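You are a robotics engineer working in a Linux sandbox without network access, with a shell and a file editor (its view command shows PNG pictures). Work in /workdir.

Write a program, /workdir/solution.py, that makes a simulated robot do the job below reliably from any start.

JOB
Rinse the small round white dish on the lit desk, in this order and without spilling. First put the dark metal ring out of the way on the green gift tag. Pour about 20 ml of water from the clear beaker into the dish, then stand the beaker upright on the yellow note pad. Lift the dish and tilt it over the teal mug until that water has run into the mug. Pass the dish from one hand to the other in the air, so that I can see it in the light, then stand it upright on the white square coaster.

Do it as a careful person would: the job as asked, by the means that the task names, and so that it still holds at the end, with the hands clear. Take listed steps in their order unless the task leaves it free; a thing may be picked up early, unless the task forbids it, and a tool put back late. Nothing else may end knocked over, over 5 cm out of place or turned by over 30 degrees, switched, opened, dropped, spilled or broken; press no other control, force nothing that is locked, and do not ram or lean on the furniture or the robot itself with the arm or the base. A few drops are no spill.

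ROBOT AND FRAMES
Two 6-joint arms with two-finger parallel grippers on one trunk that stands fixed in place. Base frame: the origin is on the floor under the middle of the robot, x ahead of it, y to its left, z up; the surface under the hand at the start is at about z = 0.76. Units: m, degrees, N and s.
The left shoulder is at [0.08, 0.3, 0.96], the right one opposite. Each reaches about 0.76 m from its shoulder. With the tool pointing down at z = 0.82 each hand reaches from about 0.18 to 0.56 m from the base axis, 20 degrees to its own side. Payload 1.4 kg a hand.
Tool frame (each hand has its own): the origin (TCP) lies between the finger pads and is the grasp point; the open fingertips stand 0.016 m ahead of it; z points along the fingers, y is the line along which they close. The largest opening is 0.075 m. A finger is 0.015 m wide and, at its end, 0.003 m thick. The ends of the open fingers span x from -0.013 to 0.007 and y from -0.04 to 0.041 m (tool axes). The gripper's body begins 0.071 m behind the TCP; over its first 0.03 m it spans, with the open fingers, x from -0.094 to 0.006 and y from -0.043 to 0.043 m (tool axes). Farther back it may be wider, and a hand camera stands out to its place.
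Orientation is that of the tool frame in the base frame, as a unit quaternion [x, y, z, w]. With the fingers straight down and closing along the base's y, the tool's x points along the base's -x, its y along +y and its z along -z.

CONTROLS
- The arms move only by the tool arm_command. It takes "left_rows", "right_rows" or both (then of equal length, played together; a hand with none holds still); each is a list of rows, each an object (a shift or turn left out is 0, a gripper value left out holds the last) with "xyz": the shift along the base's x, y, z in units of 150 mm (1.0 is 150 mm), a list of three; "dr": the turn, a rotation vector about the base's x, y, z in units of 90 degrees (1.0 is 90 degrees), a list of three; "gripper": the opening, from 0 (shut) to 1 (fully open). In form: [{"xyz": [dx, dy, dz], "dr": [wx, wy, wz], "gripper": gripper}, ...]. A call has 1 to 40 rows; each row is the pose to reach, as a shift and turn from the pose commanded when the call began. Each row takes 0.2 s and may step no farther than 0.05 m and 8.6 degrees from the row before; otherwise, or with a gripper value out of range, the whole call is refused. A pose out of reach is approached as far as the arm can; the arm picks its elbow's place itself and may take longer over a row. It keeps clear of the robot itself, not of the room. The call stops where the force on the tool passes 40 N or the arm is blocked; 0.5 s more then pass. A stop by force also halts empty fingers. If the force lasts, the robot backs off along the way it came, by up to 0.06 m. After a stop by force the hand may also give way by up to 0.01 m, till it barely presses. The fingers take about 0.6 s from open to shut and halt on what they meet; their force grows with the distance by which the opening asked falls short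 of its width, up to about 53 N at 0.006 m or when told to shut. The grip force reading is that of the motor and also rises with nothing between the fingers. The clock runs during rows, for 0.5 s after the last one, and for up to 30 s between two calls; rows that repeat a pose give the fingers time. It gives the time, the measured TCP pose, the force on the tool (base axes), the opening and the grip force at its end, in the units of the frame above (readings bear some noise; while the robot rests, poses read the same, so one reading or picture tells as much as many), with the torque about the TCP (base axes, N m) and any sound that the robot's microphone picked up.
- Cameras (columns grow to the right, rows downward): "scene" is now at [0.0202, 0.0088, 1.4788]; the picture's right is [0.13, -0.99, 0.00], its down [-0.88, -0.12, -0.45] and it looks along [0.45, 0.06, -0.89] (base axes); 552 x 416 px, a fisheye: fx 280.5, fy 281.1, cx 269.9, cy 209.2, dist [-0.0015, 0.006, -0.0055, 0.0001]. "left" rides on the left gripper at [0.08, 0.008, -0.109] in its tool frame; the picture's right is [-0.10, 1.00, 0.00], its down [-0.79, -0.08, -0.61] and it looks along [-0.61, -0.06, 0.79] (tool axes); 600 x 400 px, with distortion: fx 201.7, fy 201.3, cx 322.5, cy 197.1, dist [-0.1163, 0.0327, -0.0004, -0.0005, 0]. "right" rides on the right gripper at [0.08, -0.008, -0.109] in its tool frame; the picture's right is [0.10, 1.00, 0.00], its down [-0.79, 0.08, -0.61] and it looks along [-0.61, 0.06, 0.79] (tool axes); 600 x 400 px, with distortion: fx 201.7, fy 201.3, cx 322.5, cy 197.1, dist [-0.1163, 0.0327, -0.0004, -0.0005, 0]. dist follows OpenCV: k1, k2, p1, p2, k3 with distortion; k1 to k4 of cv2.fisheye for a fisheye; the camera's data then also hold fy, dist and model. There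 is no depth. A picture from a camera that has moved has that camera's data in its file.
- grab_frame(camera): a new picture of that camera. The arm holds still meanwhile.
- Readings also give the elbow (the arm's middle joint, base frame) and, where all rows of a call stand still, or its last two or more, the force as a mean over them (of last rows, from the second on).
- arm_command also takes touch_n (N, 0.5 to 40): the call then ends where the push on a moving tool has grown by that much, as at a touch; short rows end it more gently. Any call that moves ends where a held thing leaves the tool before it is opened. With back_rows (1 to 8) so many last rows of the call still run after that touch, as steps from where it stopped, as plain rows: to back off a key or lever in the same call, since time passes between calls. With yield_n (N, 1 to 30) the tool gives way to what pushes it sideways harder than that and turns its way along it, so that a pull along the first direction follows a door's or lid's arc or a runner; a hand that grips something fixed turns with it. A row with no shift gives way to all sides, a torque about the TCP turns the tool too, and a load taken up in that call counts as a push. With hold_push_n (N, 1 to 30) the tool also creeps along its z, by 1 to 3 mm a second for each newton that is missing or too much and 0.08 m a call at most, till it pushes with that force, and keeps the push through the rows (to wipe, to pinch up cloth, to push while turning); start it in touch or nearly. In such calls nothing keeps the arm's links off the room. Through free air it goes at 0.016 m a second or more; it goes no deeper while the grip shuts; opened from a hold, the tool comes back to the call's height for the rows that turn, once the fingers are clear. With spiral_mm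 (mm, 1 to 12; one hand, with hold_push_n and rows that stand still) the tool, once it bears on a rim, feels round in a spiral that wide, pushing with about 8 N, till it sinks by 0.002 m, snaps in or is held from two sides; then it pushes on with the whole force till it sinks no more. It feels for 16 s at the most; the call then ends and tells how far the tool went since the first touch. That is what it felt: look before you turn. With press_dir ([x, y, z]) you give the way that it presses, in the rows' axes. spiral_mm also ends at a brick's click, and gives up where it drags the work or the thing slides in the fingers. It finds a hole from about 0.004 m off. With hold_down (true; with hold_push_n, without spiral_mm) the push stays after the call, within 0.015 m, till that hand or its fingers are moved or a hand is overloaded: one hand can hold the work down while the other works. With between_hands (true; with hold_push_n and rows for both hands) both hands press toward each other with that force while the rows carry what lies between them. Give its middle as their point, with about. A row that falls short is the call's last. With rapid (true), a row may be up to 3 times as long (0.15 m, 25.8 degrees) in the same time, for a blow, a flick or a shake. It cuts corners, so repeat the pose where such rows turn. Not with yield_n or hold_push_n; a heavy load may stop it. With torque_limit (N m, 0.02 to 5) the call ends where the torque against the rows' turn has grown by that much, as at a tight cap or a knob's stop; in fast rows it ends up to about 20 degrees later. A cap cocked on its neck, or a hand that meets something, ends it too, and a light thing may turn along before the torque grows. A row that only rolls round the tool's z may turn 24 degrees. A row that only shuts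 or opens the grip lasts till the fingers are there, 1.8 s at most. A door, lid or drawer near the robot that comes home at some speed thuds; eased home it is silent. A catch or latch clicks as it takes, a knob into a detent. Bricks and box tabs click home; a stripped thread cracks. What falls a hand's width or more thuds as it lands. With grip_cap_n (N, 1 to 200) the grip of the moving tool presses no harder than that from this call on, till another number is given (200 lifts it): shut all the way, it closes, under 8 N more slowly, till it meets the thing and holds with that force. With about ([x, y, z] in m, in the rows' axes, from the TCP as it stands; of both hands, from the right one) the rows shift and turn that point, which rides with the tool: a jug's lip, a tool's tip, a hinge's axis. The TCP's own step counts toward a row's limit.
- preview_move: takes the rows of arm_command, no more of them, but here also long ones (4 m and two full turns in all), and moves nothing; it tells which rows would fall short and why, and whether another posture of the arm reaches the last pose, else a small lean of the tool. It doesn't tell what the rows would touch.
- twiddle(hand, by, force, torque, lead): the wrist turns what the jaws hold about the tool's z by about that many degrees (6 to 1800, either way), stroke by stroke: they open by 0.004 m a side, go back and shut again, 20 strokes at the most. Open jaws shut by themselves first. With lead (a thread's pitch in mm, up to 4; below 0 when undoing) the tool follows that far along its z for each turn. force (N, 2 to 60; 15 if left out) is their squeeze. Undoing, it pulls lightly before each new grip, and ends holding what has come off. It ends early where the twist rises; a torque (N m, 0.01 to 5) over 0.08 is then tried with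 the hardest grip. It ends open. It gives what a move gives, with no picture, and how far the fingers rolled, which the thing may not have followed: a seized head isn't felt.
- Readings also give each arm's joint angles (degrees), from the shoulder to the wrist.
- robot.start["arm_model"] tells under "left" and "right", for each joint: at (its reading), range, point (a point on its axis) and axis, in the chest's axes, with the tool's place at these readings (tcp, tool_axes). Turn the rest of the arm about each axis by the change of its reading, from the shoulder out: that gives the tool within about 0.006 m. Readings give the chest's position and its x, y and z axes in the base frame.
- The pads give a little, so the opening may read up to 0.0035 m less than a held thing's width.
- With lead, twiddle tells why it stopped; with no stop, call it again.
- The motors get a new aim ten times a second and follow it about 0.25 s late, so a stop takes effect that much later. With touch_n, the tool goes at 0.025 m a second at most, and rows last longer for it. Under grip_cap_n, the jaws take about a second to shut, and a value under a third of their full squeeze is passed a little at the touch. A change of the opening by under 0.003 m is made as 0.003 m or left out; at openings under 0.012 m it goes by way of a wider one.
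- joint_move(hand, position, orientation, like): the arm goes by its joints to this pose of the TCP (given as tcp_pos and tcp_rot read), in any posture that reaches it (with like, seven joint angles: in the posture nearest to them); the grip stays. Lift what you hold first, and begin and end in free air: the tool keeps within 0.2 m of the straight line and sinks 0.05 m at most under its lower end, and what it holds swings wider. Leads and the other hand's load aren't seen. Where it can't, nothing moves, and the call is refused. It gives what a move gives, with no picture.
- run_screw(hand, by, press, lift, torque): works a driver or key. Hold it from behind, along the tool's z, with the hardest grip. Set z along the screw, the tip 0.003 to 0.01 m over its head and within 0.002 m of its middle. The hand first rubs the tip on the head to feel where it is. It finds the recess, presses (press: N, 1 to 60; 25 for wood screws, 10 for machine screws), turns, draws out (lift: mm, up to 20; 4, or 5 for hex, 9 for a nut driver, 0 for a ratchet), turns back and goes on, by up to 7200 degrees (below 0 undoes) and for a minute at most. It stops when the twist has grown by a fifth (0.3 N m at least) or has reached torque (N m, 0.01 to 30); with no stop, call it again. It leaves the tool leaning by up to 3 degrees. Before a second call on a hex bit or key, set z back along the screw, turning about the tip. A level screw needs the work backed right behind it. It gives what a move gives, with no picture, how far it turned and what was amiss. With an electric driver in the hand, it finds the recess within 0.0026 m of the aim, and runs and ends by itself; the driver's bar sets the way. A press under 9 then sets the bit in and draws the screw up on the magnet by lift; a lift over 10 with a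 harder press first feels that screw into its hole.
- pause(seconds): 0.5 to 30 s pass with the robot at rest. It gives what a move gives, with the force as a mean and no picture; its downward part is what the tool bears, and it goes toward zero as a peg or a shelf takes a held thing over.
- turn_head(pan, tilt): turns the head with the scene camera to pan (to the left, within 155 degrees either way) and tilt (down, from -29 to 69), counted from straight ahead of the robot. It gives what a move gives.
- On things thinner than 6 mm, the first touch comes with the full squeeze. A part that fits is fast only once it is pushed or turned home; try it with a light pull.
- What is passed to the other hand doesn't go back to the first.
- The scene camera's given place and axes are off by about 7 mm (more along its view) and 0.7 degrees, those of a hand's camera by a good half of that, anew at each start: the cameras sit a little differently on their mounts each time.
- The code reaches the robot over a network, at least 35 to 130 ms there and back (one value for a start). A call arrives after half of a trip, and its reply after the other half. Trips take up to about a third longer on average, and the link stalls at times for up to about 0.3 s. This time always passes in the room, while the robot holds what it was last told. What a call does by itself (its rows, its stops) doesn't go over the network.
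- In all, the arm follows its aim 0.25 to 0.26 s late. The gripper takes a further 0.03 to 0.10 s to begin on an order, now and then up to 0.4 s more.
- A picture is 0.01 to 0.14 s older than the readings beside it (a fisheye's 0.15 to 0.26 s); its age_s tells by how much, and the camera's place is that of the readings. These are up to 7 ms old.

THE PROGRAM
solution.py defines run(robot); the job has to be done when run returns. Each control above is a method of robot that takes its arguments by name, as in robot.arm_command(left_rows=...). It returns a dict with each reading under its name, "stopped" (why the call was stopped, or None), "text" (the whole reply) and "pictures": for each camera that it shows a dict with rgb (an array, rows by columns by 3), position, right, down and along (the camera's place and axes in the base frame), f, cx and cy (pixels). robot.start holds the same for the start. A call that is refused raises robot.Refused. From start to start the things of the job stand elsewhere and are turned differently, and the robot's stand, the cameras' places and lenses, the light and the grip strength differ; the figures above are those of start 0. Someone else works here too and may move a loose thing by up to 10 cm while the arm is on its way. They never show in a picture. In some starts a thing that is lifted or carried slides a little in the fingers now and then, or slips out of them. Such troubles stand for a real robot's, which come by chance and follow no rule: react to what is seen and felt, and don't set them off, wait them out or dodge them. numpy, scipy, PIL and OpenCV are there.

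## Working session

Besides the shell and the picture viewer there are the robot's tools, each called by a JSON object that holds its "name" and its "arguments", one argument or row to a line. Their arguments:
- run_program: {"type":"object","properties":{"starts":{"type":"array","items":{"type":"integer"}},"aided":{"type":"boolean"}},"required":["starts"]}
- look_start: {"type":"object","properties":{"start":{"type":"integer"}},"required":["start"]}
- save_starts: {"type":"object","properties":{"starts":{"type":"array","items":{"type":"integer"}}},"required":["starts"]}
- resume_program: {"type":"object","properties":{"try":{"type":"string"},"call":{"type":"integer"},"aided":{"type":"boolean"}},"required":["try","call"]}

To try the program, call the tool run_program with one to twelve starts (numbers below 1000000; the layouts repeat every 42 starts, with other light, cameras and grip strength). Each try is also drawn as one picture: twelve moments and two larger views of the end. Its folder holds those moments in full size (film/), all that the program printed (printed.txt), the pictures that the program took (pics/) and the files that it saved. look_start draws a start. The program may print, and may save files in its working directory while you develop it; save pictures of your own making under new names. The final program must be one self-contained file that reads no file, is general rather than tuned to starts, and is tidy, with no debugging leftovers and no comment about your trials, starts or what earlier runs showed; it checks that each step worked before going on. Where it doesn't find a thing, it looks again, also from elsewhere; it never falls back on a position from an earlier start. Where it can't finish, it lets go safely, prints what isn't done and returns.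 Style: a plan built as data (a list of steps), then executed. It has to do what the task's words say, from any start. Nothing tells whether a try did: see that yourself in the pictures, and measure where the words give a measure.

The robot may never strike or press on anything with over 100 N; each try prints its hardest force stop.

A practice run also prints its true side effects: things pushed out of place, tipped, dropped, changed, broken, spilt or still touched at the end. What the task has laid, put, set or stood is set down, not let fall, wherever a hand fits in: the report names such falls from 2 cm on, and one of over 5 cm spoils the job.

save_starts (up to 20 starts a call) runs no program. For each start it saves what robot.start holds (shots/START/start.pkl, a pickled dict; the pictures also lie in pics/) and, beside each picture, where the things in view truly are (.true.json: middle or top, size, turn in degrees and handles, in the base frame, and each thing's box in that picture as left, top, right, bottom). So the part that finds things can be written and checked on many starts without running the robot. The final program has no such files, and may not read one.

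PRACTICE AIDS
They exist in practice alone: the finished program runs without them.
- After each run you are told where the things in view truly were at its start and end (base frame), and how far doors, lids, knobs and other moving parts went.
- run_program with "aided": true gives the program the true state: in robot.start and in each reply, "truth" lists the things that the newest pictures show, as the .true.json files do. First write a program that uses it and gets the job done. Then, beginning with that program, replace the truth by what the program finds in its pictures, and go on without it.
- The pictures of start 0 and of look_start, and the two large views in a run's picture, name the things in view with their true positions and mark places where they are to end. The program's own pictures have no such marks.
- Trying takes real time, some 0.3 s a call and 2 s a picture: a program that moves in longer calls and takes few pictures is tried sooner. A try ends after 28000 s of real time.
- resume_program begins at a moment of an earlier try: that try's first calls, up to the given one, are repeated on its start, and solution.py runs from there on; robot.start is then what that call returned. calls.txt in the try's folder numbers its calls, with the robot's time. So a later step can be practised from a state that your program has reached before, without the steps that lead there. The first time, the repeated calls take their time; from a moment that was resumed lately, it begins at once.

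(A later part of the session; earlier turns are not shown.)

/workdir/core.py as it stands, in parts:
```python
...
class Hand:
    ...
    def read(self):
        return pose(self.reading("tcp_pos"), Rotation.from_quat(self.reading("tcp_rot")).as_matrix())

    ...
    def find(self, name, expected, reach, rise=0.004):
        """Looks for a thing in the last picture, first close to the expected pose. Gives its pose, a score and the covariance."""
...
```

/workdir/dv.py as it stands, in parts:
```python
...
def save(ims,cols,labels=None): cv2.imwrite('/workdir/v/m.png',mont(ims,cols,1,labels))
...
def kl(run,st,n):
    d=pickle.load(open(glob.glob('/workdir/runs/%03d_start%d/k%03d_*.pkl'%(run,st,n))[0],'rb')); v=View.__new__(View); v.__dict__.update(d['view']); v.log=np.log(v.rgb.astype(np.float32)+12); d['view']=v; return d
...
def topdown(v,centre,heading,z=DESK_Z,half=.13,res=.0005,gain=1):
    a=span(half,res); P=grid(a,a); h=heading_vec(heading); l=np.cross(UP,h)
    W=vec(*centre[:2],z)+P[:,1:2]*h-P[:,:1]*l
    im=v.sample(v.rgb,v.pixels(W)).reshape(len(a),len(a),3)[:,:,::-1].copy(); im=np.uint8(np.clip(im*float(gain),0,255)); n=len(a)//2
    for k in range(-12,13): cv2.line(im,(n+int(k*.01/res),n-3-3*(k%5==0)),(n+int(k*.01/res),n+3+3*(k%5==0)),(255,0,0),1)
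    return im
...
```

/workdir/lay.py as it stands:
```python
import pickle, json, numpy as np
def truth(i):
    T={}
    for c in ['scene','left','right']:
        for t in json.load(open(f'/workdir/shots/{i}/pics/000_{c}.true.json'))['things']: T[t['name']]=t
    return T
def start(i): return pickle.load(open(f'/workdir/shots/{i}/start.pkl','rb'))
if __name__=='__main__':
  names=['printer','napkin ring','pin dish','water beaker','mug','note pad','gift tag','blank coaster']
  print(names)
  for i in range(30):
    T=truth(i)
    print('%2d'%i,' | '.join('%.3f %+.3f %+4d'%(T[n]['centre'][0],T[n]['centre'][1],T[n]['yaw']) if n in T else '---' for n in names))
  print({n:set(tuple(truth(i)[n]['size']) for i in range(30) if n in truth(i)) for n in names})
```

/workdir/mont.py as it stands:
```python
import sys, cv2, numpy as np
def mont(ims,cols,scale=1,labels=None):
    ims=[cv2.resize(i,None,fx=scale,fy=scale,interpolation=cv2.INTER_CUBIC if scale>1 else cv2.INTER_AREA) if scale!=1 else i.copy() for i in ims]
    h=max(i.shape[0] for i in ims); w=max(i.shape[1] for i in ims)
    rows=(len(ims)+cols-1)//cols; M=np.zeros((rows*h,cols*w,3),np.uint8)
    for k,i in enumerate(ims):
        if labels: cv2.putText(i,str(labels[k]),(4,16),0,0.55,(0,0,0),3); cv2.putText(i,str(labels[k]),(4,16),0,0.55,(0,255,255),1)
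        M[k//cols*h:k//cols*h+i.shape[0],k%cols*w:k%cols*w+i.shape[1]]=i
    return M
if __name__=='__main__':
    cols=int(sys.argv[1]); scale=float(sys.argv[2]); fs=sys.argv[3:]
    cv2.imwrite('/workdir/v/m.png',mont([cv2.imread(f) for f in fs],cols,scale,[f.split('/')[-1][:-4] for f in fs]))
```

{"name": "run_program", "arguments": {
  "starts": [50,60,44,47,56,71]
}}

```text
start 50: the program ran to its end; ended at 347 s after 202 calls; force stops 0; side effects: something was spilt; picture: runs/031_start50/film.png
truly, at the start (base frame, m): napkin ring middle [0.42, -0.02, 0.773], turned -90.0 degrees; gift tag middle [0.624, 0.044, 0.761], turned 66.0 degrees; water beaker middle [0.42, 0.12, 0.815], turned -90.0 degrees; pin dish middle [0.42, -0.02, 0.773], turned -90.0 degrees; note pad middle [0.515, 0.115, 0.766], turned -90.0 degrees; mug middle [0.427, -0.179, 0.807], turned -130.0 degrees; blank coaster middle [0.614, -0.087, 0.762], turned -101.0 degrees; copy paper stack middle [0.537, 0.31, 0.776], turned -90.0 degrees; desk light switch middle [0.588, -0.208, 0.866], slid to 0.012 (shut 0.0, open 0.012); bookplate middle [0.5, -0.45, 0.761], turned -94.0 degrees; printer test page button middle [0.63, 0.415, 0.912], slid to -0.0 (shut 0.0, open 0.002); printer power button middle [0.63, 0.445, 0.912], slid to -0.0 (shut 0.0, open 0.002); desk top drawer middle [0.547, 0.173, 0.663], slid to 0.0 (shut 0.0, open 0.368); printer middle [0.611, 0.31, 0.834], turned -90.0 degrees; stapler head middle [0.468, -0.59, 0.808], turned to -0.0 degrees (shut 0.0, open 12.0); stapler middle [0.47, -0.59, 0.78], turned -90.0 degrees
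truly, at the end (base frame, m): napkin ring middle [0.627, 0.04, 0.77], turned -85.0 degrees; gift tag middle [0.624, 0.044, 0.761], turned 66.0 degrees; water beaker middle [0.517, 0.112, 0.827], turned -52.0 degrees; pin dish middle [0.621, -0.091, 0.777], turned 11.0 degrees; note pad middle [0.515, 0.115, 0.766], turned -90.0 degrees; mug middle [0.427, -0.179, 0.807], turned -130.0 degrees; blank coaster middle [0.614, -0.087, 0.762], turned -101.0 degrees; bookplate middle [0.5, -0.45, 0.761], turned -94.0 degrees; copy paper stack middle [0.537, 0.31, 0.776], turned -90.0 degrees; stapler head middle [0.468, -0.59, 0.808], turned to -0.0 degrees (shut 0.0, open 12.0); printer test page button middle [0.63, 0.415, 0.912], slid to -0.0 (shut 0.0, open 0.002); stapler middle [0.47, -0.59, 0.78], turned -90.0 degrees; printer power button middle [0.63, 0.445, 0.912], slid to -0.0 (shut 0.0, open 0.002); desk light switch middle [0.588, -0.208, 0.866], slid to 0.012 (shut 0.0, open 0.012); hole punch lever middle [0.487, -0.72, 0.883], turned to -0.0 degrees (shut 0.0, open 32.0); printer middle [0.611, 0.31, 0.834], turned -90.0 degrees
truly, parts that move: desk light switch slides from 0 (shut) to 12 (open) mm: 12 at the start, 12 to 12 on the way, 12 at the end; printer test page button slides from 0 (shut) to 2 (open) mm: -0 at the start, -0 to -0 on the way, -0 at the end; printer power button slides from 0 (shut) to 2 (open) mm: -0 at the start, -0 to -0 on the way, -0 at the end; desk top drawer slides from 0 (shut) to 368 (open) mm: 0 at the start, 0 to 0 on the way, 0 at the end; stapler head turns from 0 (shut) to 12 (open) degrees: -0 at the start, -0 to -0 on the way, -0 at the end; desk middle drawer slides from 0 (shut) to 368 (open) mm: 0 at the start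, 0 to 0 on the way, 0 at the end; hole punch ram slides from 0 (shut) to 16 (open) mm: -0 at the start, -0 to -0 on the way, -0 at the end; hole punch lever turns from 0 (shut) to 32 (open) degrees: -0 at the start, -0 to -0 on the way, -0 at the end
Setback in 'put the ring on the gift tag': the left arm was stopped: the held thing left the tool.
Setback in 'stand the beaker on the note pad': the pad is not where it was.
Setback in 'empty the dish into the mug': the right arm was stopped: the held thing left the tool.

start 60: the program ran to its end; ended at 383 s after 216 calls; force stops 0; side effects: none; picture: runs/031_start60/film.png
truly, at the start (base frame, m): napkin ring middle [0.47, -0.02, 0.773], turned -90.0 degrees; gift tag middle [0.699, -0.029, 0.761], turned -20.0 degrees; water beaker middle [0.427, 0.083, 0.815], turned -7.0 degrees; pin dish middle [0.47, -0.02, 0.773], turned -90.0 degrees; note pad middle [0.565, 0.115, 0.766], turned -90.0 degrees; mug middle [0.496, -0.204, 0.807], turned 88.0 degrees; blank coaster middle [0.623, -0.142, 0.762], turned -177.0 degrees; copy paper stack middle [0.587, 0.31, 0.776], turned -90.0 degrees; bookplate middle [0.55, -0.45, 0.761], turned -94.0 degrees; desk light switch middle [0.638, -0.208, 0.866], slid to 0.012 (shut 0.0, open 0.012); printer power button middle [0.68, 0.445, 0.912], slid to -0.0 (shut 0.0, open 0.002); stapler head middle [0.518, -0.59, 0.808], turned to -0.0 degrees (shut 0.0, open 12.0); desk top drawer middle [0.597, 0.173, 0.663], slid to 0.0 (shut 0.0, open 0.368); stapler middle [0.52, -0.59, 0.78], turned -90.0 degrees; folded glasses middle [0.48, 0.61, 0.781], turned -140.0 degrees; printer middle [0.661, 0.31, 0.834], turned -90.0 degrees
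truly, at the end (base frame, m): napkin ring middle [0.697, -0.032, 0.77], turned -106.0 degrees; gift tag middle [0.699, -0.029, 0.761], turned -21.0 degrees; water beaker middle [0.568, 0.114, 0.827], turned -11.0 degrees; pin dish middle [0.62, -0.126, 0.777], turned 10.0 degrees; note pad middle [0.565, 0.115, 0.766], turned -90.0 degrees; mug middle [0.496, -0.204, 0.807], turned 88.0 degrees; blank coaster middle [0.623, -0.142, 0.762], turned -177.0 degrees; bookplate middle [0.55, -0.45, 0.761], turned -94.0 degrees; stapler head middle [0.518, -0.59, 0.808], turned to -0.0 degrees (shut 0.0, open 12.0); copy paper stack middle [0.587, 0.31, 0.776], turned -90.0 degrees; stapler middle [0.52, -0.59, 0.78], turned -90.0 degrees; printer test page button middle [0.68, 0.415, 0.912], slid to -0.0 (shut 0.0, open 0.002); desk light switch middle [0.638, -0.208, 0.866], slid to 0.012 (shut 0.0, open 0.012); printer power button middle [0.68, 0.445, 0.912], slid to -0.0 (shut 0.0, open 0.002); hole punch lever middle [0.537, -0.72, 0.883], turned to -0.0 degrees (shut 0.0, open 32.0)
truly, parts that move: desk light switch slides from 0 (shut) to 12 (open) mm: 12 at the start, 12 to 12 on the way, 12 at the end; printer power button slides from 0 (shut) to 2 (open) mm: -0 at the start, -0 to -0 on the way, -0 at the end; stapler head turns from 0 (shut) to 12 (open) degrees: -0 at the start, -0 to -0 on the way, -0 at the end; desk top drawer slides from 0 (shut) to 368 (open) mm: 0 at the start, 0 to 0 on the way, 0 at the end; computer power button slides from 0 (shut) to 2 (open) mm: -0 at the start, -0 to -0 on the way, -0 at the end; hole punch lever turns from 0 (shut) to 32 (open) degrees: -0 at the start, -0 to -0 on the way, -0 at the end; desk middle drawer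 slides from 0 (shut) to 368 (open) mm: 0 at the start, 0 to 0 on the way, 0 at the end; printer test page button slides from 0 (shut) to 2 (open) mm: -0 at the start, -0 to -0 on the way, -0 at the end
Setback in 'put the ring on the gift tag': the right arm was stopped: the held thing left the tool.
Setback in 'empty the dish into the mug': the right arm was stopped: the held thing left the tool.
Setback in 'stand the dish on the coaster': the left arm was stopped: the held thing left the tool.

start 44: the program ran to its end; ended at 336 s after 188 calls; force stops 0; side effects: none; picture: runs/031_start44/film.png
truly, at the start (base frame, m): napkin ring middle [0.47, 0.03, 0.773], turned -90.0 degrees; gift tag middle [0.575, 0.047, 0.761], turned -19.0 degrees; water beaker middle [0.47, 0.17, 0.815], turned -90.0 degrees; pin dish middle [0.47, 0.03, 0.773], turned -90.0 degrees; note pad middle [0.565, 0.165, 0.766], turned -90.0 degrees; mug middle [0.52, -0.139, 0.807], turned 113.0 degrees; blank coaster middle [0.681, -0.097, 0.762], turned 6.0 degrees; bookplate middle [0.55, -0.4, 0.761], turned -94.0 degrees; copy paper stack middle [0.587, 0.36, 0.776], turned -90.0 degrees; stapler head middle [0.518, -0.54, 0.808], turned to -0.0 degrees (shut 0.0, open 12.0); desk light switch middle [0.638, -0.158, 0.866], slid to 0.012 (shut 0.0, open 0.012); stapler middle [0.52, -0.54, 0.78], turned -90.0 degrees; desk top drawer middle [0.597, 0.223, 0.663], slid to 0.0 (shut 0.0, open 0.368); printer test page button middle [0.68, 0.465, 0.912], slid to -0.0 (shut 0.0, open 0.002); printer power button middle [0.68, 0.495, 0.912], slid to -0.0 (shut 0.0, open 0.002); printer middle [0.661, 0.36, 0.834], turned -90.0 degrees
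truly, at the end (base frame, m): napkin ring middle [0.579, 0.046, 0.77], turned -75.0 degrees; gift tag middle [0.575, 0.047, 0.761], turned -19.0 degrees; water beaker middle [0.566, 0.168, 0.827], turned -94.0 degrees; pin dish middle [0.682, -0.1, 0.777], turned -22.0 degrees; note pad middle [0.565, 0.165, 0.766], turned -90.0 degrees; mug middle [0.52, -0.139, 0.807], turned 113.0 degrees; blank coaster middle [0.681, -0.097, 0.762], turned 6.0 degrees; stapler head middle [0.518, -0.54, 0.808], turned to -0.0 degrees (shut 0.0, open 12.0); bookplate middle [0.55, -0.4, 0.761], turned -94.0 degrees; stapler middle [0.52, -0.54, 0.78], turned -90.0 degrees; copy paper stack middle [0.587, 0.36, 0.776], turned -90.0 degrees; hole punch lever middle [0.537, -0.67, 0.883], turned to -0.0 degrees (shut 0.0, open 32.0); printer test page button middle [0.68, 0.465, 0.912], slid to -0.0 (shut 0.0, open 0.002); hole punch ram middle [0.56, -0.67, 0.797], slid to -0.0 (shut 0.0, open 0.016)
truly, parts that move: stapler head turns from 0 (shut) to 12 (open) degrees: -0 at the start, -0 to -0 on the way, -0 at the end; desk light switch slides from 0 (shut) to 12 (open) mm: 12 at the start, 12 to 12 on the way, 12 at the end; desk top drawer slides from 0 (shut) to 368 (open) mm: 0 at the start, 0 to 0 on the way, 0 at the end; printer test page button slides from 0 (shut) to 2 (open) mm: -0 at the start, -0 to -0 on the way, -0 at the end; printer power button slides from 0 (shut) to 2 (open) mm: -0 at the start, -0 to -0 on the way, -0 at the end; hole punch lever turns from 0 (shut) to 32 (open) degrees: -0 at the start, -0 to -0 on the way, -0 at the end; desk middle drawer slides from 0 (shut) to 368 (open) mm: 0 at the start, 0 to 0 on the way, 0 at the end; hole punch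 ram slides from 0 (shut) to 16 (open) mm: -0 at the start, -0 to -0 on the way, -0 at the end
Setback in 'put the ring on the gift tag': the left arm was stopped: the held thing left the tool.
Setback in 'stand the dish on the coaster': the left arm was stopped: the held thing left the tool.

start 47: the program ran to its end; ended at 362 s after 197 calls; force stops 0; side effects: something was spilt; picture: runs/031_start47/film.png
truly, at the start (base frame, m): napkin ring middle [0.42, 0.03, 0.773], turned -90.0 degrees; gift tag middle [0.638, 0.092, 0.761], turned -115.0 degrees; water beaker middle [0.42, 0.134, 0.815], turned -99.0 degrees; pin dish middle [0.42, 0.03, 0.773], turned -90.0 degrees; note pad middle [0.535, 0.081, 0.766], turned 1.0 degrees; mug middle [0.481, -0.133, 0.807], turned 132.0 degrees; blank coaster middle [0.612, -0.062, 0.762], turned -179.0 degrees; copy paper stack middle [0.537, 0.36, 0.776], turned -90.0 degrees; bookplate middle [0.5, -0.4, 0.761], turned -94.0 degrees; desk light switch middle [0.588, -0.158, 0.866], slid to 0.012 (shut 0.0, open 0.012); stapler head middle [0.468, -0.54, 0.808], turned to -0.0 degrees (shut 0.0, open 12.0); desk top drawer middle [0.547, 0.223, 0.663], slid to 0.0 (shut 0.0, open 0.368); stapler middle [0.47, -0.54, 0.78], turned -90.0 degrees; printer test page button middle [0.63, 0.465, 0.912], slid to -0.0 (shut 0.0, open 0.002); printer power button middle [0.63, 0.495, 0.912], slid to -0.0 (shut 0.0, open 0.002); printer middle [0.611, 0.36, 0.834], turned -90.0 degrees
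truly, at the end (base frame, m): napkin ring middle [0.635, 0.093, 0.77], turned -115.0 degrees; gift tag middle [0.638, 0.092, 0.761], turned -115.0 degrees; water beaker middle [0.538, 0.079, 0.827], turned -64.0 degrees; pin dish middle [0.619, -0.059, 0.777], turned 173.0 degrees; note pad middle [0.535, 0.081, 0.766], turned 1.0 degrees; mug middle [0.481, -0.133, 0.807], turned 132.0 degrees; blank coaster middle [0.612, -0.062, 0.762], turned -179.0 degrees; stapler head middle [0.468, -0.54, 0.808], turned to -0.0 degrees (shut 0.0, open 12.0); bookplate middle [0.5, -0.4, 0.761], turned -94.0 degrees; copy paper stack middle [0.537, 0.36, 0.776], turned -90.0 degrees; stapler middle [0.47, -0.54, 0.78], turned -90.0 degrees; printer test page button middle [0.63, 0.465, 0.912], slid to -0.0 (shut 0.0, open 0.002); printer power button middle [0.63, 0.495, 0.912], slid to -0.0 (shut 0.0, open 0.002); hole punch lever middle [0.487, -0.67, 0.883], turned to -0.0 degrees (shut 0.0, open 32.0); hole punch ram middle [0.51, -0.67, 0.797], slid to -0.0 (shut 0.0, open 0.016); hole punch middle [0.5, -0.67, 0.791], turned -90.0 degrees
truly, parts that move: desk light switch slides from 0 (shut) to 12 (open) mm: 12 at the start, 12 to 12 on the way, 12 at the end; stapler head turns from 0 (shut) to 12 (open) degrees: -0 at the start, -0 to -0 on the way, -0 at the end; desk top drawer slides from 0 (shut) to 368 (open) mm: 0 at the start, 0 to 0 on the way, 0 at the end; printer test page button slides from 0 (shut) to 2 (open) mm: -0 at the start, -0 to -0 on the way, -0 at the end; printer power button slides from 0 (shut) to 2 (open) mm: -0 at the start, -0 to -0 on the way, -0 at the end; hole punch lever turns from 0 (shut) to 32 (open) degrees: -0 at the start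, -0 to -0 on the way, -0 at the end; hole punch ram slides from 0 (shut) to 16 (open) mm: -0 at the start, -0 to -0 on the way, -0 at the end; desk middle drawer slides from 0 (shut) to 368 (open) mm: 0 at the start, 0 to 0 on the way, 0 at the end
Setback in 'put the ring on the gift tag': the left arm was stopped: the held thing left the tool.
Setback in 'put the ring on the gift tag': the ring is not where it was.
Setback in 'empty the dish into the mug': the left arm was stopped: the held thing left the tool.

start 56: the program ran to its end; ended at 355 s after 202 calls; force stops 0; side effects: none; picture: runs/031_start56/film.png
truly, at the start (base frame, m): napkin ring middle [0.47, -0.07, 0.773], turned -90.0 degrees; gift tag middle [0.698, 0.0, 0.761], turned -5.0 degrees; water beaker middle [0.445, 0.032, 0.815], turned 29.0 degrees; pin dish middle [0.47, -0.07, 0.773], turned -90.0 degrees; note pad middle [0.587, 0.022, 0.766], turned -64.0 degrees; mug middle [0.454, -0.201, 0.807], turned 67.0 degrees; blank coaster middle [0.708, -0.116, 0.762], turned -116.0 degrees; copy paper stack middle [0.587, 0.26, 0.776], turned -90.0 degrees; desk light switch middle [0.638, -0.258, 0.866], slid to 0.012 (shut 0.0, open 0.012); bookplate middle [0.55, -0.5, 0.761], turned -94.0 degrees; folded glasses middle [0.48, 0.56, 0.781], turned -140.0 degrees; computer power button middle [0.538, 0.6, 0.874], slid to -0.0 (shut 0.0, open 0.002); desk top drawer middle [0.597, 0.123, 0.663], slid to 0.0 (shut 0.0, open 0.368); printer middle [0.661, 0.26, 0.834], turned -90.0 degrees; stapler head middle [0.518, -0.64, 0.808], turned to -0.0 degrees (shut 0.0, open 12.0); stapler middle [0.52, -0.64, 0.78], turned -90.0 degrees
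truly, at the end (base frame, m): napkin ring middle [0.691, -0.01, 0.77], turned -75.0 degrees; gift tag middle [0.698, 0.0, 0.761], turned -5.0 degrees; water beaker middle [0.59, 0.02, 0.827], turned 74.0 degrees; pin dish middle [0.715, -0.117, 0.777], turned 156.0 degrees; note pad middle [0.587, 0.022, 0.766], turned -64.0 degrees; mug middle [0.454, -0.201, 0.807], turned 67.0 degrees; blank coaster middle [0.708, -0.116, 0.762], turned -116.0 degrees; bookplate middle [0.55, -0.5, 0.761], turned -94.0 degrees; copy paper stack middle [0.587, 0.26, 0.776], turned -90.0 degrees; stapler head middle [0.518, -0.64, 0.808], turned to -0.0 degrees (shut 0.0, open 12.0); printer test page button middle [0.68, 0.365, 0.912], slid to -0.0 (shut 0.0, open 0.002); printer power button middle [0.68, 0.395, 0.912], slid to -0.0 (shut 0.0, open 0.002); stapler middle [0.52, -0.64, 0.78], turned -90.0 degrees
truly, parts that move: desk light switch slides from 0 (shut) to 12 (open) mm: 12 at the start, 12 to 12 on the way, 12 at the end; computer power button slides from 0 (shut) to 2 (open) mm: -0 at the start, -0 to -0 on the way, -0 at the end; desk top drawer slides from 0 (shut) to 368 (open) mm: 0 at the start, 0 to 0 on the way, 0 at the end; stapler head turns from 0 (shut) to 12 (open) degrees: -0 at the start, -0 to -0 on the way, -0 at the end; desk middle drawer slides from 0 (shut) to 368 (open) mm: 0 at the start, 0 to 0 on the way, 0 at the end; printer test page button slides from 0 (shut) to 2 (open) mm: -0 at the start, -0 to -0 on the way, -0 at the end; printer toner lid turns from 0 (shut) to 80 (open) degrees: -0 at the start, -0 to -0 on the way, -0 at the end; printer power button slides from 0 (shut) to 2 (open) mm: -0 at the start, -0 to -0 on the way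, -0 at the end
Setback in 'put the ring on the gift tag': the right arm was stopped: the held thing left the tool.
Setback in 'put the ring on the gift tag': there is no room to take the ring to the tag.
Setback in 'put the ring on the gift tag': there is no room to take the ring to the tag.
Setback in 'put the ring on the gift tag': there is no room to take the ring to the tag.
Setback in 'pour 20 ml into the dish': the beaker has slid in the fingers.
Setback in 'empty the dish into the mug': the left arm was stopped: the held thing left the tool.

start 71: the program ran to its end; ended at 323 s after 186 calls; force stops 0; side effects: none; picture: runs/031_start71/film.png
truly, at the start (base frame, m): napkin ring middle [0.52, -0.02, 0.773], turned -90.0 degrees; gift tag middle [0.645, 0.004, 0.761], turned 160.0 degrees; water beaker middle [0.52, 0.12, 0.815], turned -90.0 degrees; pin dish middle [0.52, -0.02, 0.773], turned -90.0 degrees; note pad middle [0.615, 0.115, 0.766], turned -90.0 degrees; mug middle [0.56, -0.195, 0.807], turned 50.0 degrees; blank coaster middle [0.738, -0.076, 0.762], turned -180.0 degrees; copy paper stack middle [0.637, 0.31, 0.776], turned -90.0 degrees; bookplate middle [0.6, -0.45, 0.761], turned -94.0 degrees; desk light switch middle [0.688, -0.208, 0.866], slid to 0.012 (shut 0.0, open 0.012); stapler head middle [0.568, -0.59, 0.808], turned to -0.0 degrees (shut 0.0, open 12.0); printer test page button middle [0.73, 0.415, 0.912], slid to -0.0 (shut 0.0, open 0.002); desk top drawer middle [0.647, 0.173, 0.663], slid to 0.0 (shut 0.0, open 0.368); folded glasses middle [0.53, 0.61, 0.781], turned -140.0 degrees; stapler middle [0.57, -0.59, 0.78], turned -90.0 degrees; printer power button middle [0.73,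 0.445, 0.912], slid to -0.0 (shut 0.0, open 0.002)
truly, at the end (base frame, m): napkin ring middle [0.65, 0.007, 0.77], turned -78.0 degrees; gift tag middle [0.645, 0.004, 0.761], turned 160.0 degrees; water beaker middle [0.616, 0.116, 0.827], turned -44.0 degrees; pin dish middle [0.754, -0.075, 0.777], turned 170.0 degrees; note pad middle [0.615, 0.115, 0.766], turned -90.0 degrees; mug middle [0.56, -0.195, 0.807], turned 50.0 degrees; blank coaster middle [0.738, -0.076, 0.762], turned 180.0 degrees; bookplate middle [0.6, -0.45, 0.761], turned -94.0 degrees; stapler head middle [0.568, -0.59, 0.808], turned to -0.0 degrees (shut 0.0, open 12.0); copy paper stack middle [0.637, 0.31, 0.776], turned -90.0 degrees; stapler middle [0.57, -0.59, 0.78], turned -90.0 degrees; desk light switch middle [0.688, -0.208, 0.866], slid to 0.012 (shut 0.0, open 0.012); printer test page button middle [0.73, 0.415, 0.912], slid to -0.0 (shut 0.0, open 0.002); printer power button middle [0.73, 0.445, 0.912], slid to -0.0 (shut 0.0, open 0.002)
truly, parts that move: desk light switch slides from 0 (shut) to 12 (open) mm: 12 at the start, 12 to 12 on the way, 12 at the end; stapler head turns from 0 (shut) to 12 (open) degrees: -0 at the start, -0 to -0 on the way, -0 at the end; printer test page button slides from 0 (shut) to 2 (open) mm: -0 at the start, -0 to -0 on the way, -0 at the end; desk top drawer slides from 0 (shut) to 368 (open) mm: 0 at the start, 0 to 0 on the way, 0 at the end; printer power button slides from 0 (shut) to 2 (open) mm: -0 at the start, -0 to -0 on the way, -0 at the end; computer power button slides from 0 (shut) to 2 (open) mm: -0 at the start, -0 to -0 on the way, -0 at the end; desk middle drawer slides from 0 (shut) to 368 (open) mm: 0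 at the start, 0 to 0 on the way, 0 at the end; printer toner lid turns from 0 (shut) to 80 (open) degrees: -0 at the start, -0 to -0 on the way, -0 at the end
Setback in 'put the ring on the gift tag': the right arm was stopped: the held thing left the tool.
Setback in 'pour 20 ml into the dish': the beaker has slid in the fingers.
```

```bash
cd /workdir && cat t32.py; for s in 50 47 60 56 44 71; do echo "--- $s"; grep -E "INJECTED|POURED|LEVEL" runs/031_start$s/log.txt | cut -c1-60|tr '\n' ';'; echo; done
```

```text
from dv import *
import sys,re
ims=[];lab=[]
for a in sys.argv[1:]:
    r,st=map(int,a.split(':')); dr='runs/%03d_start%d/'%(r,st); log=open(dr+'log.txt').read()
    L=re.findall(r'(?:LEVEL \S+ margin (\S+) ml (\S+) pool (\S+))|(PULSE)',log); seq=[]; cur=[]
    for m,ml,p,pu in L:
        if pu: seq.append(cur); cur=[]
        else: cur=(float(ml),float(p),float(m))
    seq.append(cur); f=seq[0][0]
    print(a,'fill %.0f'%f,' '.join('| out %.1f in %.1f'%(f-s[0],s[1]) for s in seq[1:]), re.findall(r'pour plan (.*)',log)[0][:40], re.findall(r'PULSE.*(\[.*\])',log))
    ks=re.findall(r'> k(\d+)_\w+_dish',log[log.find('===== 6'):])
    d=kl(r,st,int(ks[0])); v=d['view']; D=d['hand']['things']['dish'][:3,3]
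    ims.append(topdown(v,D+[0,.06,0],0,half=.085,res=.0005)); lab.append(a)
save(ims,6,lab)
--- 50
INJECTED ring gap 0.0 [0.6177, 0.0475, 0.8369];INJECTED beaker gap 0.0664 [0.4187, 0.1157, 0.847];LEVEL 50.4 margin 0.50 ml 140.9 pool 0.0;LEVEL 50.4 margin 0.54 ml 140.9 pool 0.0;LEVEL 46.1 margin 0.33 ml 127.4 pool 11.6;POURED 12.5 trim -0.3;LEVEL 43.0 margin 0.30 ml 117.9 pool 19.5;POURED 21.3 trim -0.6;INJECTED dish gap 0.0 [0.3869, -0.0247, 0.8201];INJECTED dish gap 0.002 [0.5943, -0.0468, 0.8038];
--- 47
INJECTED ring gap 0.0 [0.6297, 0.092, 0.8481];INJECTED beaker gap 0.067 [0.419, 0.1253, 0.8561];LEVEL 48.3 margin 0.31 ml 134.1 pool 0.0;LEVEL 48.2 margin 0.43 ml 134.0 pool 0.0;LEVEL 44.4 margin 0.32 ml 122.3 pool 11.6;POURED 11.7 trim -0.1;LEVEL 41.3 margin 0.29 ml 112.7 pool 21.7;POURED 21.5 trim -0.5;INJECTED dish gap 0.0 [0.4059, 0.0567, 0.8343];INJECTED dish gap 0.0018 [0.5753, -0.0764, 0.8042];
--- 60
INJECTED ring gap 0.0 [0.6809, -0.028, 0.8391];INJECTED beaker gap 0.0672 [0.4369, 0.0814, 0.8379];LEVEL 50.0 margin 0.50 ml 139.5 pool 0.0;LEVEL 49.8 margin 0.52 ml 139.0 pool 0.0;LEVEL 47.6 margin 0.18 ml 132.0 pool 6.7;POURED 6.8 trim 0.8;LEVEL 41.8 margin 0.24 ml 114.2 pool 23.9;POURED 24.4 trim 0.1;INJECTED dish gap 0.0 [0.43, -0.0293, 0.8221];INJECTED dish gap 0.0 [0.6087, -0.1076, 0.8302];
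--- 56
INJECTED ring gap 0.0 [0.6834, -0.0135, 0.8381];INJECTED beaker gap 0.0679 [0.4476, 0.0214, 0.8529];LEVEL 55.1 margin 0.73 ml 155.5 pool 0.0;LEVEL 55.1 margin 0.59 ml 155.6 pool 0.0;LEVEL 51.4 margin 0.80 ml 143.9 pool 10.8;POURED 11.2 trim -0.0;LEVEL 48.1 margin 1.10 ml 133.7 pool 22.2;POURED 22.1 trim -0.5;INJECTED dish gap 0.0 [0.4503, -0.0395, 0.828];INJECTED dish gap 0.0015 [0.6672, -0.1099, 0.8152];
--- 44
INJECTED ring gap 0.0 [0.5671, 0.0471, 0.8257];INJECTED beaker gap 0.0683 [0.4796, 0.1686, 0.8354];LEVEL 41.3 margin 0.38 ml 112.7 pool 0.0;LEVEL 41.2 margin 0.56 ml 112.1 pool 0.0;LEVEL 36.5 margin 0.33 ml 98.0 pool 12.0;POURED 13.1 trim -0.4;LEVEL 34.0 margin 0.29 ml 90.2 pool 20.1;POURED 21.0 trim -0.7;INJECTED dish gap 0.004 [0.445, 0.0003, 0.7968];INJECTED dish gap 0.0 [0.6606, -0.0592, 0.8315];
--- 71
INJECTED ring gap 0.0 [0.6383, 0.0136, 0.8554];INJECTED beaker gap 0.0665 [0.5249, 0.112, 0.8571];LEVEL 44.4 margin 1.01 ml 122.2 pool 0.0;LEVEL 44.3 margin 0.75 ml 121.8 pool 0.0;LEVEL 40.3 margin 0.27 ml 109.5 pool 10.4;POURED 11.3 trim -0.1;LEVEL 37.6 margin 0.28 ml 101.2 pool 20.6;POURED 20.6 trim -0.2;INJECTED dish gap 0.0017 [0.4904, 0.0044, 0.8149];INJECTED dish gap 0.0038 [0.7169, -0.0733, 0.8235];
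```

```bash
cd /workdir && cat > t34.py <<'P'
from dv import *
import sys,re
ims=[];lab=[]
for which in (0,1):
  for a in sys.argv[1:]:
    r,st=map(int,a.split(':')); dr='runs/%03d_start%d/'%(r,st); log=open(dr+'log.txt').read()
    part=log[log.find('===== 6'):]
    if which: part=part[part.find('INJECTED'):]
    ks=re.findall(r'> k(\d+)_\w+_dish',part)
    d=kl(r,st,int(ks[0])); v=d['view']; D=d['hand']['things']['dish'][:3,3]
    ims.append(topdown(v,D+[0,.02,0],0,half=.085,res=.0005)); lab.append(a+(' after drop' if which else ' before drop'))
save(ims,4,lab)
P
python t34.py 31:50 31:47 31:60 31:56
```

```text
(no output)
```

View /workdir/v/m.png

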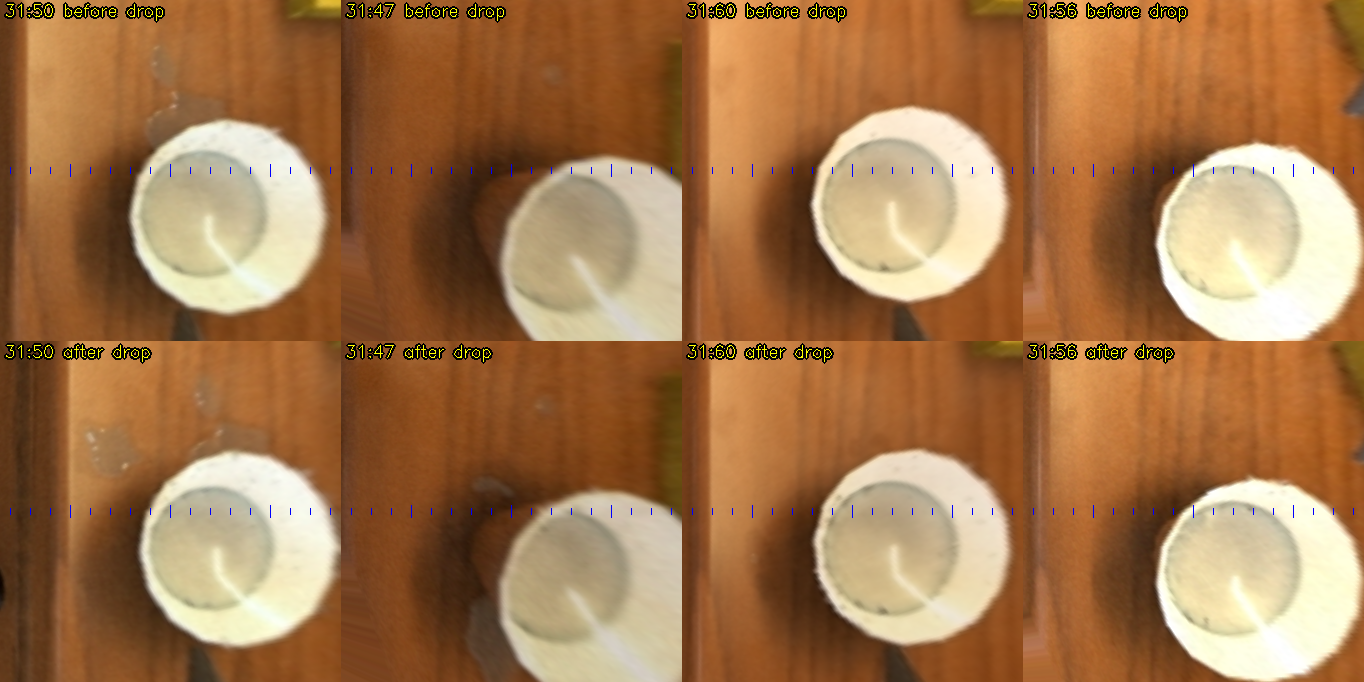

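```bash
cd /workdir && cat pexp.py; for r in 011_start8 012_start8 013_start3 014_start3 015_start3 018_start1 019_start1 020_start1; do echo "-- $r"; ls runs/$r | grep -v "^k[0-9]" | tr '\n' ' '; echo; grep -E "EXP|PULSE|POURED|exp" runs/$r/log.txt | head -8 | cut -c1-170; done; sed -n '/^def pour/,/^def empty_dish/p' src/p9*.py
```

```text
import pickle, numpy as np, core, devrun, cv2
from core import *
from devlog import note, keep
from dv import topdown
def tilter(job,hand,heading,side,ahead,rim=.011,desk=.013):
    def tilted(tilts,ah=None):
        tilts=np.asarray(tilts,float); ah=np.broadcast_to(ahead if ah is None else ah,tilts.shape); slope=np.radians(np.clip(tilts,1,89))
        z=np.maximum(.027+rim+np.minimum((.0415+ah)/np.tan(slope),.11*np.cos(slope)),desk+.11*np.cos(slope))
        return tipped('beaker',job.place('dish')+np.multiply.outer(z,UP)+np.multiply.outer(ah,heading_vec(heading)),heading,tilts,side)@inverse(hand.load[1])
    return tilted
def gauge(job,hand,tilted,heading):
    views=[]
    for tilt,back,rise in ((0,.05,.04),(10,.02,.01)):
        hand.go(shifted(tilted(tilt),rise*UP-back*heading_vec(heading)),CAREFUL,level=True); sight(hand,'dish'); views.append((hand.view,hand.pose)); keep('gauge',hand.view,[],hand)
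    level,margin=level_of([waterline(v,T@hand.load[1]) for v,T in views]); note('LEVEL %.1f margin %.2f ml %.1f'%(level*1000,margin,millilitres(level))); return millilitres(level)
def prepare(robot,state,name='left'):
    job=pickle.load(open(state,'rb')); job.robot=devrun.Proxy(robot,job.calls)
    def only(job):
        hs=job.hands; job.hands=[h for h in hs if h.name==name]; now=job.room_now; job.room_now=lambda: job.room
        try: return plan_beaker(job)
        finally: job.hands=hs; del job.room_now
    PLANNERS['beaker']=only
    hand=holding(job,'beaker'); cost,heading,side=best_pour(hand,job.room_now(),inverse(hand.load[1]))
    job.x=heading,side,gauge(job,hand,tilter(job,hand,heading,side,0),heading); devrun.dump(job,'gauged'); return job
def load(robot,state):
    job=pickle.load(open(state,'rb')); job.robot=devrun.Proxy(robot,job.calls); return job
def trial(job,profile,ahead,aheads=None,rim=.011,desk=.013,**opt):
    hand=job.holder('beaker'); heading,side,water=job.x; tilted=tilter(job,hand,heading,side,ahead,rim,desk); brim=brim_tilt(water)
    hand.follow(tilted(np.linspace(10,brim-6,9)),CAREFUL); hand.look(); hand.spot('dish'); hand.settle(tilted(brim-6),.002)
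    hand.drive(tilted(brim+np.array(profile,float),aheads),learn=0,**opt)
    hand.follow(tilted(np.linspace(brim+profile[-1],10,8)),CAREFUL)
    w=gauge(job,hand,tilted,heading); note('POURED %.1f'%(water-w)); g=hand.view
    hand.go(shifted(tilted(0),.06*UP-.16*heading_vec(heading)),CAREFUL,level=True)
    o=job.other(hand); D=job.place('dish'); o.go(viewpoint(o,job.room_now(),D+.03*UP,0,72,0),gap=WIDEST); o.look(); o.spot('dish')
    k=[150/np.median(v.rgb[150:300,200:400,0]) for v in (o.view,)]
    from dv import zoom
    v=kl_last(); a=topdown(o.view,D,heading,gain=k[0],half=.11); b=topdown(g,D,heading,half=.11)
    im=np.hstack([a,b]); cv2.putText(im,'%.1f of %.0f ahead %s %s'%(water-w,water,ahead,np.round(profile,1).tolist()),(5,15),0,.45,(255,255,255),1); cv2.imwrite('top.png',im)
def kl_last(): return None
-- 011_start8
calls.txt film film.png pics printed.txt solution.py 
-- 012_start8
calls.txt film film.png log.txt pics printed.txt solution.py 
-- 013_start3
calls.txt film film.png log.txt pics printed.txt solution.py state_4.pkl state_gauged.pkl 
PULSE brim 60.5 excess 8.3 tilt now 54.7
POURED 19.6
-- 014_start3
calls.txt film film.png log.txt pics printed.txt solution.py state_gauged.pkl top.png 
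POURED 34.4
-- 015_start3
calls.txt film film.png log.txt pics printed.txt solution.py top.png 
POURED 15.2
-- 018_start1
calls.txt film film.png log.txt pics printed.txt solution.py 
-- 019_start1
calls.txt film film.png log.txt pics printed.txt probe.pkl solution.py 
-- 020_start1
calls.txt film film.png log.txt pics printed.txt solution.py 
def pour(job, wanted):
    """Pours in short dips, and measures after each what is in the dish."""
    hand = holding(job, "beaker")
    hand.look()
    check_beaker_grip(hand)
    waterlines = [waterline(hand.view, hand.held)]
    job.survey()
    heading, side = best_of([best_pour(hand, job.room_now(), inverse(hand.load[1]))], "pour")
    note("pour plan", hand.name, heading - facing(hand, job.place("dish")), heading_of(inverse(hand.load[1])[:3, 2]) - side)  # DEV

    def tilted(tilts):
        return over_dish(job.place("dish"), heading, side, np.asarray(tilts, float)) @ inverse(hand.load[1])

    def measure():
        """The ml poured so far, by the pool in the dish and by the level in the beaker."""
        for tilt, back, rise in GAUGE_LOOKS:
            hand.go(shifted(tilted(tilt), rise * UP - back * heading_vec(heading)), CAREFUL, level=True)
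            sight(hand, "dish", may_hide=True)
            keep("gauge", hand.view, [], hand)  # DEV
            dish, score, _ = hand.find("dish", job.room.things["dish"], 0.003)
            in_dish = pool(hand.view, dish) if score >= SEEN_WELL else 0.0
            waterlines.append(waterline(hand.view, hand.held))
            level, margin = level_of(waterlines)
            note("LEVEL %.1f margin %.2f ml %.1f pool %.1f" % (level * 1000, margin, millilitres(level), in_dish))  # DEV
            if in_dish and job.beaker_fill:
                from_beaker = job.beaker_fill - millilitres(level)
                return (in_dish + from_beaker) / 2 if abs(in_dish - from_beaker) < 6 else in_dish
            if len(waterlines) > 2 and margin > 0.25 - 0.04 * job.attempt:
                job.beaker_fill = job.beaker_fill or millilitres(level)
                return job.beaker_fill - millilitres(level)
        raise Setback("the water's level doesn't show")

    poured, trim = measure(), 0.0
    while poured < 0.85 * wanted:
        if job.dips == MOST_DIPS:
            raise Setback("too little water came out")
        missing = wanted - poured
        portion = missing if missing < 0.7 * wanted else 0.55 * wanted
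        brim = brim_tilt(job.beaker_fill - poured)
        hand.follow(tilted(np.linspace(0, brim - 6, 10)), CAREFUL)
        sight(hand, "dish", may_hide=True)
        check_beaker_grip(hand)
        hand.settle(tilted(brim - 6), 0.002)
        job.dips += 1
        dip = dip_tilts(job.beaker_fill - poured, portion) + trim
        note("PULSE brim %.1f tilt now %.1f" % (brim, angle_between(hand.held[:3, 2], UP)), (dip - brim).round(1))  # DEV
        hand.drive(tilted([brim, *dip, dip[-1] - 8, brim - 9, brim - 13]), learn=0)
        hand.follow(tilted(np.linspace(brim - 13, 10, 8)), CAREFUL)
        waterlines.clear()
        before, poured = poured, measure()
        trim += np.clip(2 * (1 - (poured - before) / portion), -1.2, 1.2)
        note("POURED %.1f trim %.1f" % (poured, trim))  # DEV


def empty_dish(job):grep: runs/011_start8/log.txt: No such file or directory
```

```bash
cd /workdir && python t32.py 28:18 28:19 28:20 28:21 28:22 28:23 28:24 28:25 28:26 28:27 28:28 28:29 26:2 26:3 26:5 26:8 26:12 26:15 26:16 26:17 30:42 30:45 30:55 30:65 | cut -c1-190; python -c "
import cv2
a=cv2.imread('/workdir/v/m.png'); cv2.imwrite('/workdir/v/m.png',cv2.resize(a,None,fx=.72,fy=.72,interpolation=cv2.INTER_AREA))"
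```

```text
28:18 fill 142 | out 10.7 in 9.6 | out 22.3 in 21.7 left -60.0 50.0 ['[5.2 5.7 6.3]', '[5.1 5.5 6. ]']
28:19 fill 132 | out 11.6 in 11.2 | out 19.9 in 21.1 left -59.99999999999999 49.9999999999999 ['[5.2 5.7 6.3]', '[5.6 6.2]']
28:20 fill 163 | out 9.7 in 8.1 | out 21.3 in 19.0 left -60.0 49.99999999999999 ['[5.2 5.8 6.3]', '[5.6 6.2 6.7]']
28:21 fill 127 | out 10.1 in 9.2 | out 22.7 in 21.1 left -60.00000000000001 49.9999999999999 ['[5.2 5.7 6.3]', '[5.3 5.8 6.3]']
28:22 fill 123 | out 10.9 in 11.6 | out 19.5 in 21.1 left -80.0 50.0 ['[5.2 5.7 6.3]', '[5.7 6.3]']
28:23 fill 135 | out 7.6 in 9.6 | out 24.7 in 22.8 left -60.0 50.0 ['[5.2 5.7 6.2]', '[5.7 6.3 6.8]']
28:24 fill 148 | out 11.9 in 11.6 | out 18.7 in 20.1 left -59.99999999999999 50.0000000000000 ['[5.2 5.7 6.3]', '[5.4 6. ]']
28:25 fill 149 | out 11.8 in 11.6 | out 22.0 in 21.1 left -60.0 50.0 ['[5.2 5.7 6.3]', '[5.4 6. ]']
28:26 fill 161 | out 12.7 in 10.8 | out 21.3 in 20.1 left -60.00000000000001 50.0 ['[5.2 5.8 6.3]', '[5.4 6. ]']
28:27 fill 148 | out 10.3 in 8.8 | out 20.7 in 21.1 left -60.00000000000001 50.0 ['[5.2 5.7 6.3]', '[5.3 5.8 6.3]']
28:28 fill 154 | out 12.9 in 12.9 | out 20.7 in 21.7 left -50.0 50.00000000000001 ['[5.2 5.7 6.3]', '[4.8 5.3]']
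28:29 fill 133 | out 9.4 in 9.2 | out 20.5 in 19.5 left -59.99999999999999 50.0 ['[5.2 5.7 6.2]', '[5.4 6.  6.5]']
26:2 fill 139 | out 13.3 in 12.0 | out 21.0 in 20.1 left -60.00000000000001 50.0 ['[5.2 5.7 6.2]', '[4.9 5.4]']
26:3 fill 147 | out 12.7 in 12.0 | out 19.9 in 20.6 left -49.99999999999999 50.0 ['[5.2 5.7 6.3]', '[5.1 5.6]']
26:5 fill 118 | out 12.5 in 10.8 | out 24.5 in 21.7 left -60.00000000000001 50.0 ['[5.2 5.7 6.3]', '[5.5 6.1]']
26:8 fill 123 | out 12.8 in 12.4 | out 22.3 in 22.2 left -50.00000000000001 50.0000000000000 ['[5.2 5.7 6.3]', '[4.9 5.5]']
26:12 fill 160 | out 7.6 in 7.7 | out 21.9 in 22.8 left -100.00000000000001 59.999999999999 ['[5.2 5.8 6.3]', '[6.1 6.7 7.3]']
26:15 fill 132 | out 15.4 in 13.3 | out 22.0 in 20.1 left -50.0 50.0 ['[5.2 5.7 6.3]', '[3.9 4.4]']
26:16 fill 121 | out 17.7 in 14.6 | out 20.5 in 18.5 left -60.0 50.0 ['[5.2 5.7 6.3]', '[2.8 3.1]']
26:17 fill 113 | out 15.4 in 12.9 | out 20.8 in 19.5 left -50.0 50.0 ['[5.2 5.7 6.3]', '[4.1 4.5]']
30:42 fill 149 | out 15.3 in 13.7 | out 20.1 in 18.0 left -60.0 50.0 ['[5.2 5.7 6.3]', '[3.8 4.2]']
30:45 fill 117 | out 6.9 in 10.0 | out 23.0 in 19.5 left -50.0 50.00000000000001 ['[5.2 5.7 6.3]', '[5.8 6.4 6.9]']
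30:55 fill 140 | out 15.2 in 14.2 | out 19.1 in 15.6 left -59.99999999999999 50.0 ['[5.2 5.7 6.2]', '[3.7 4.1]']
30:65 fill 155 | out 11.6 in 9.6 | out 19.9 in 18.5 left -60.0 50.00000000000001 ['[5.2 5.7 6.3]', '[4.9 5.3 5.8]']
```

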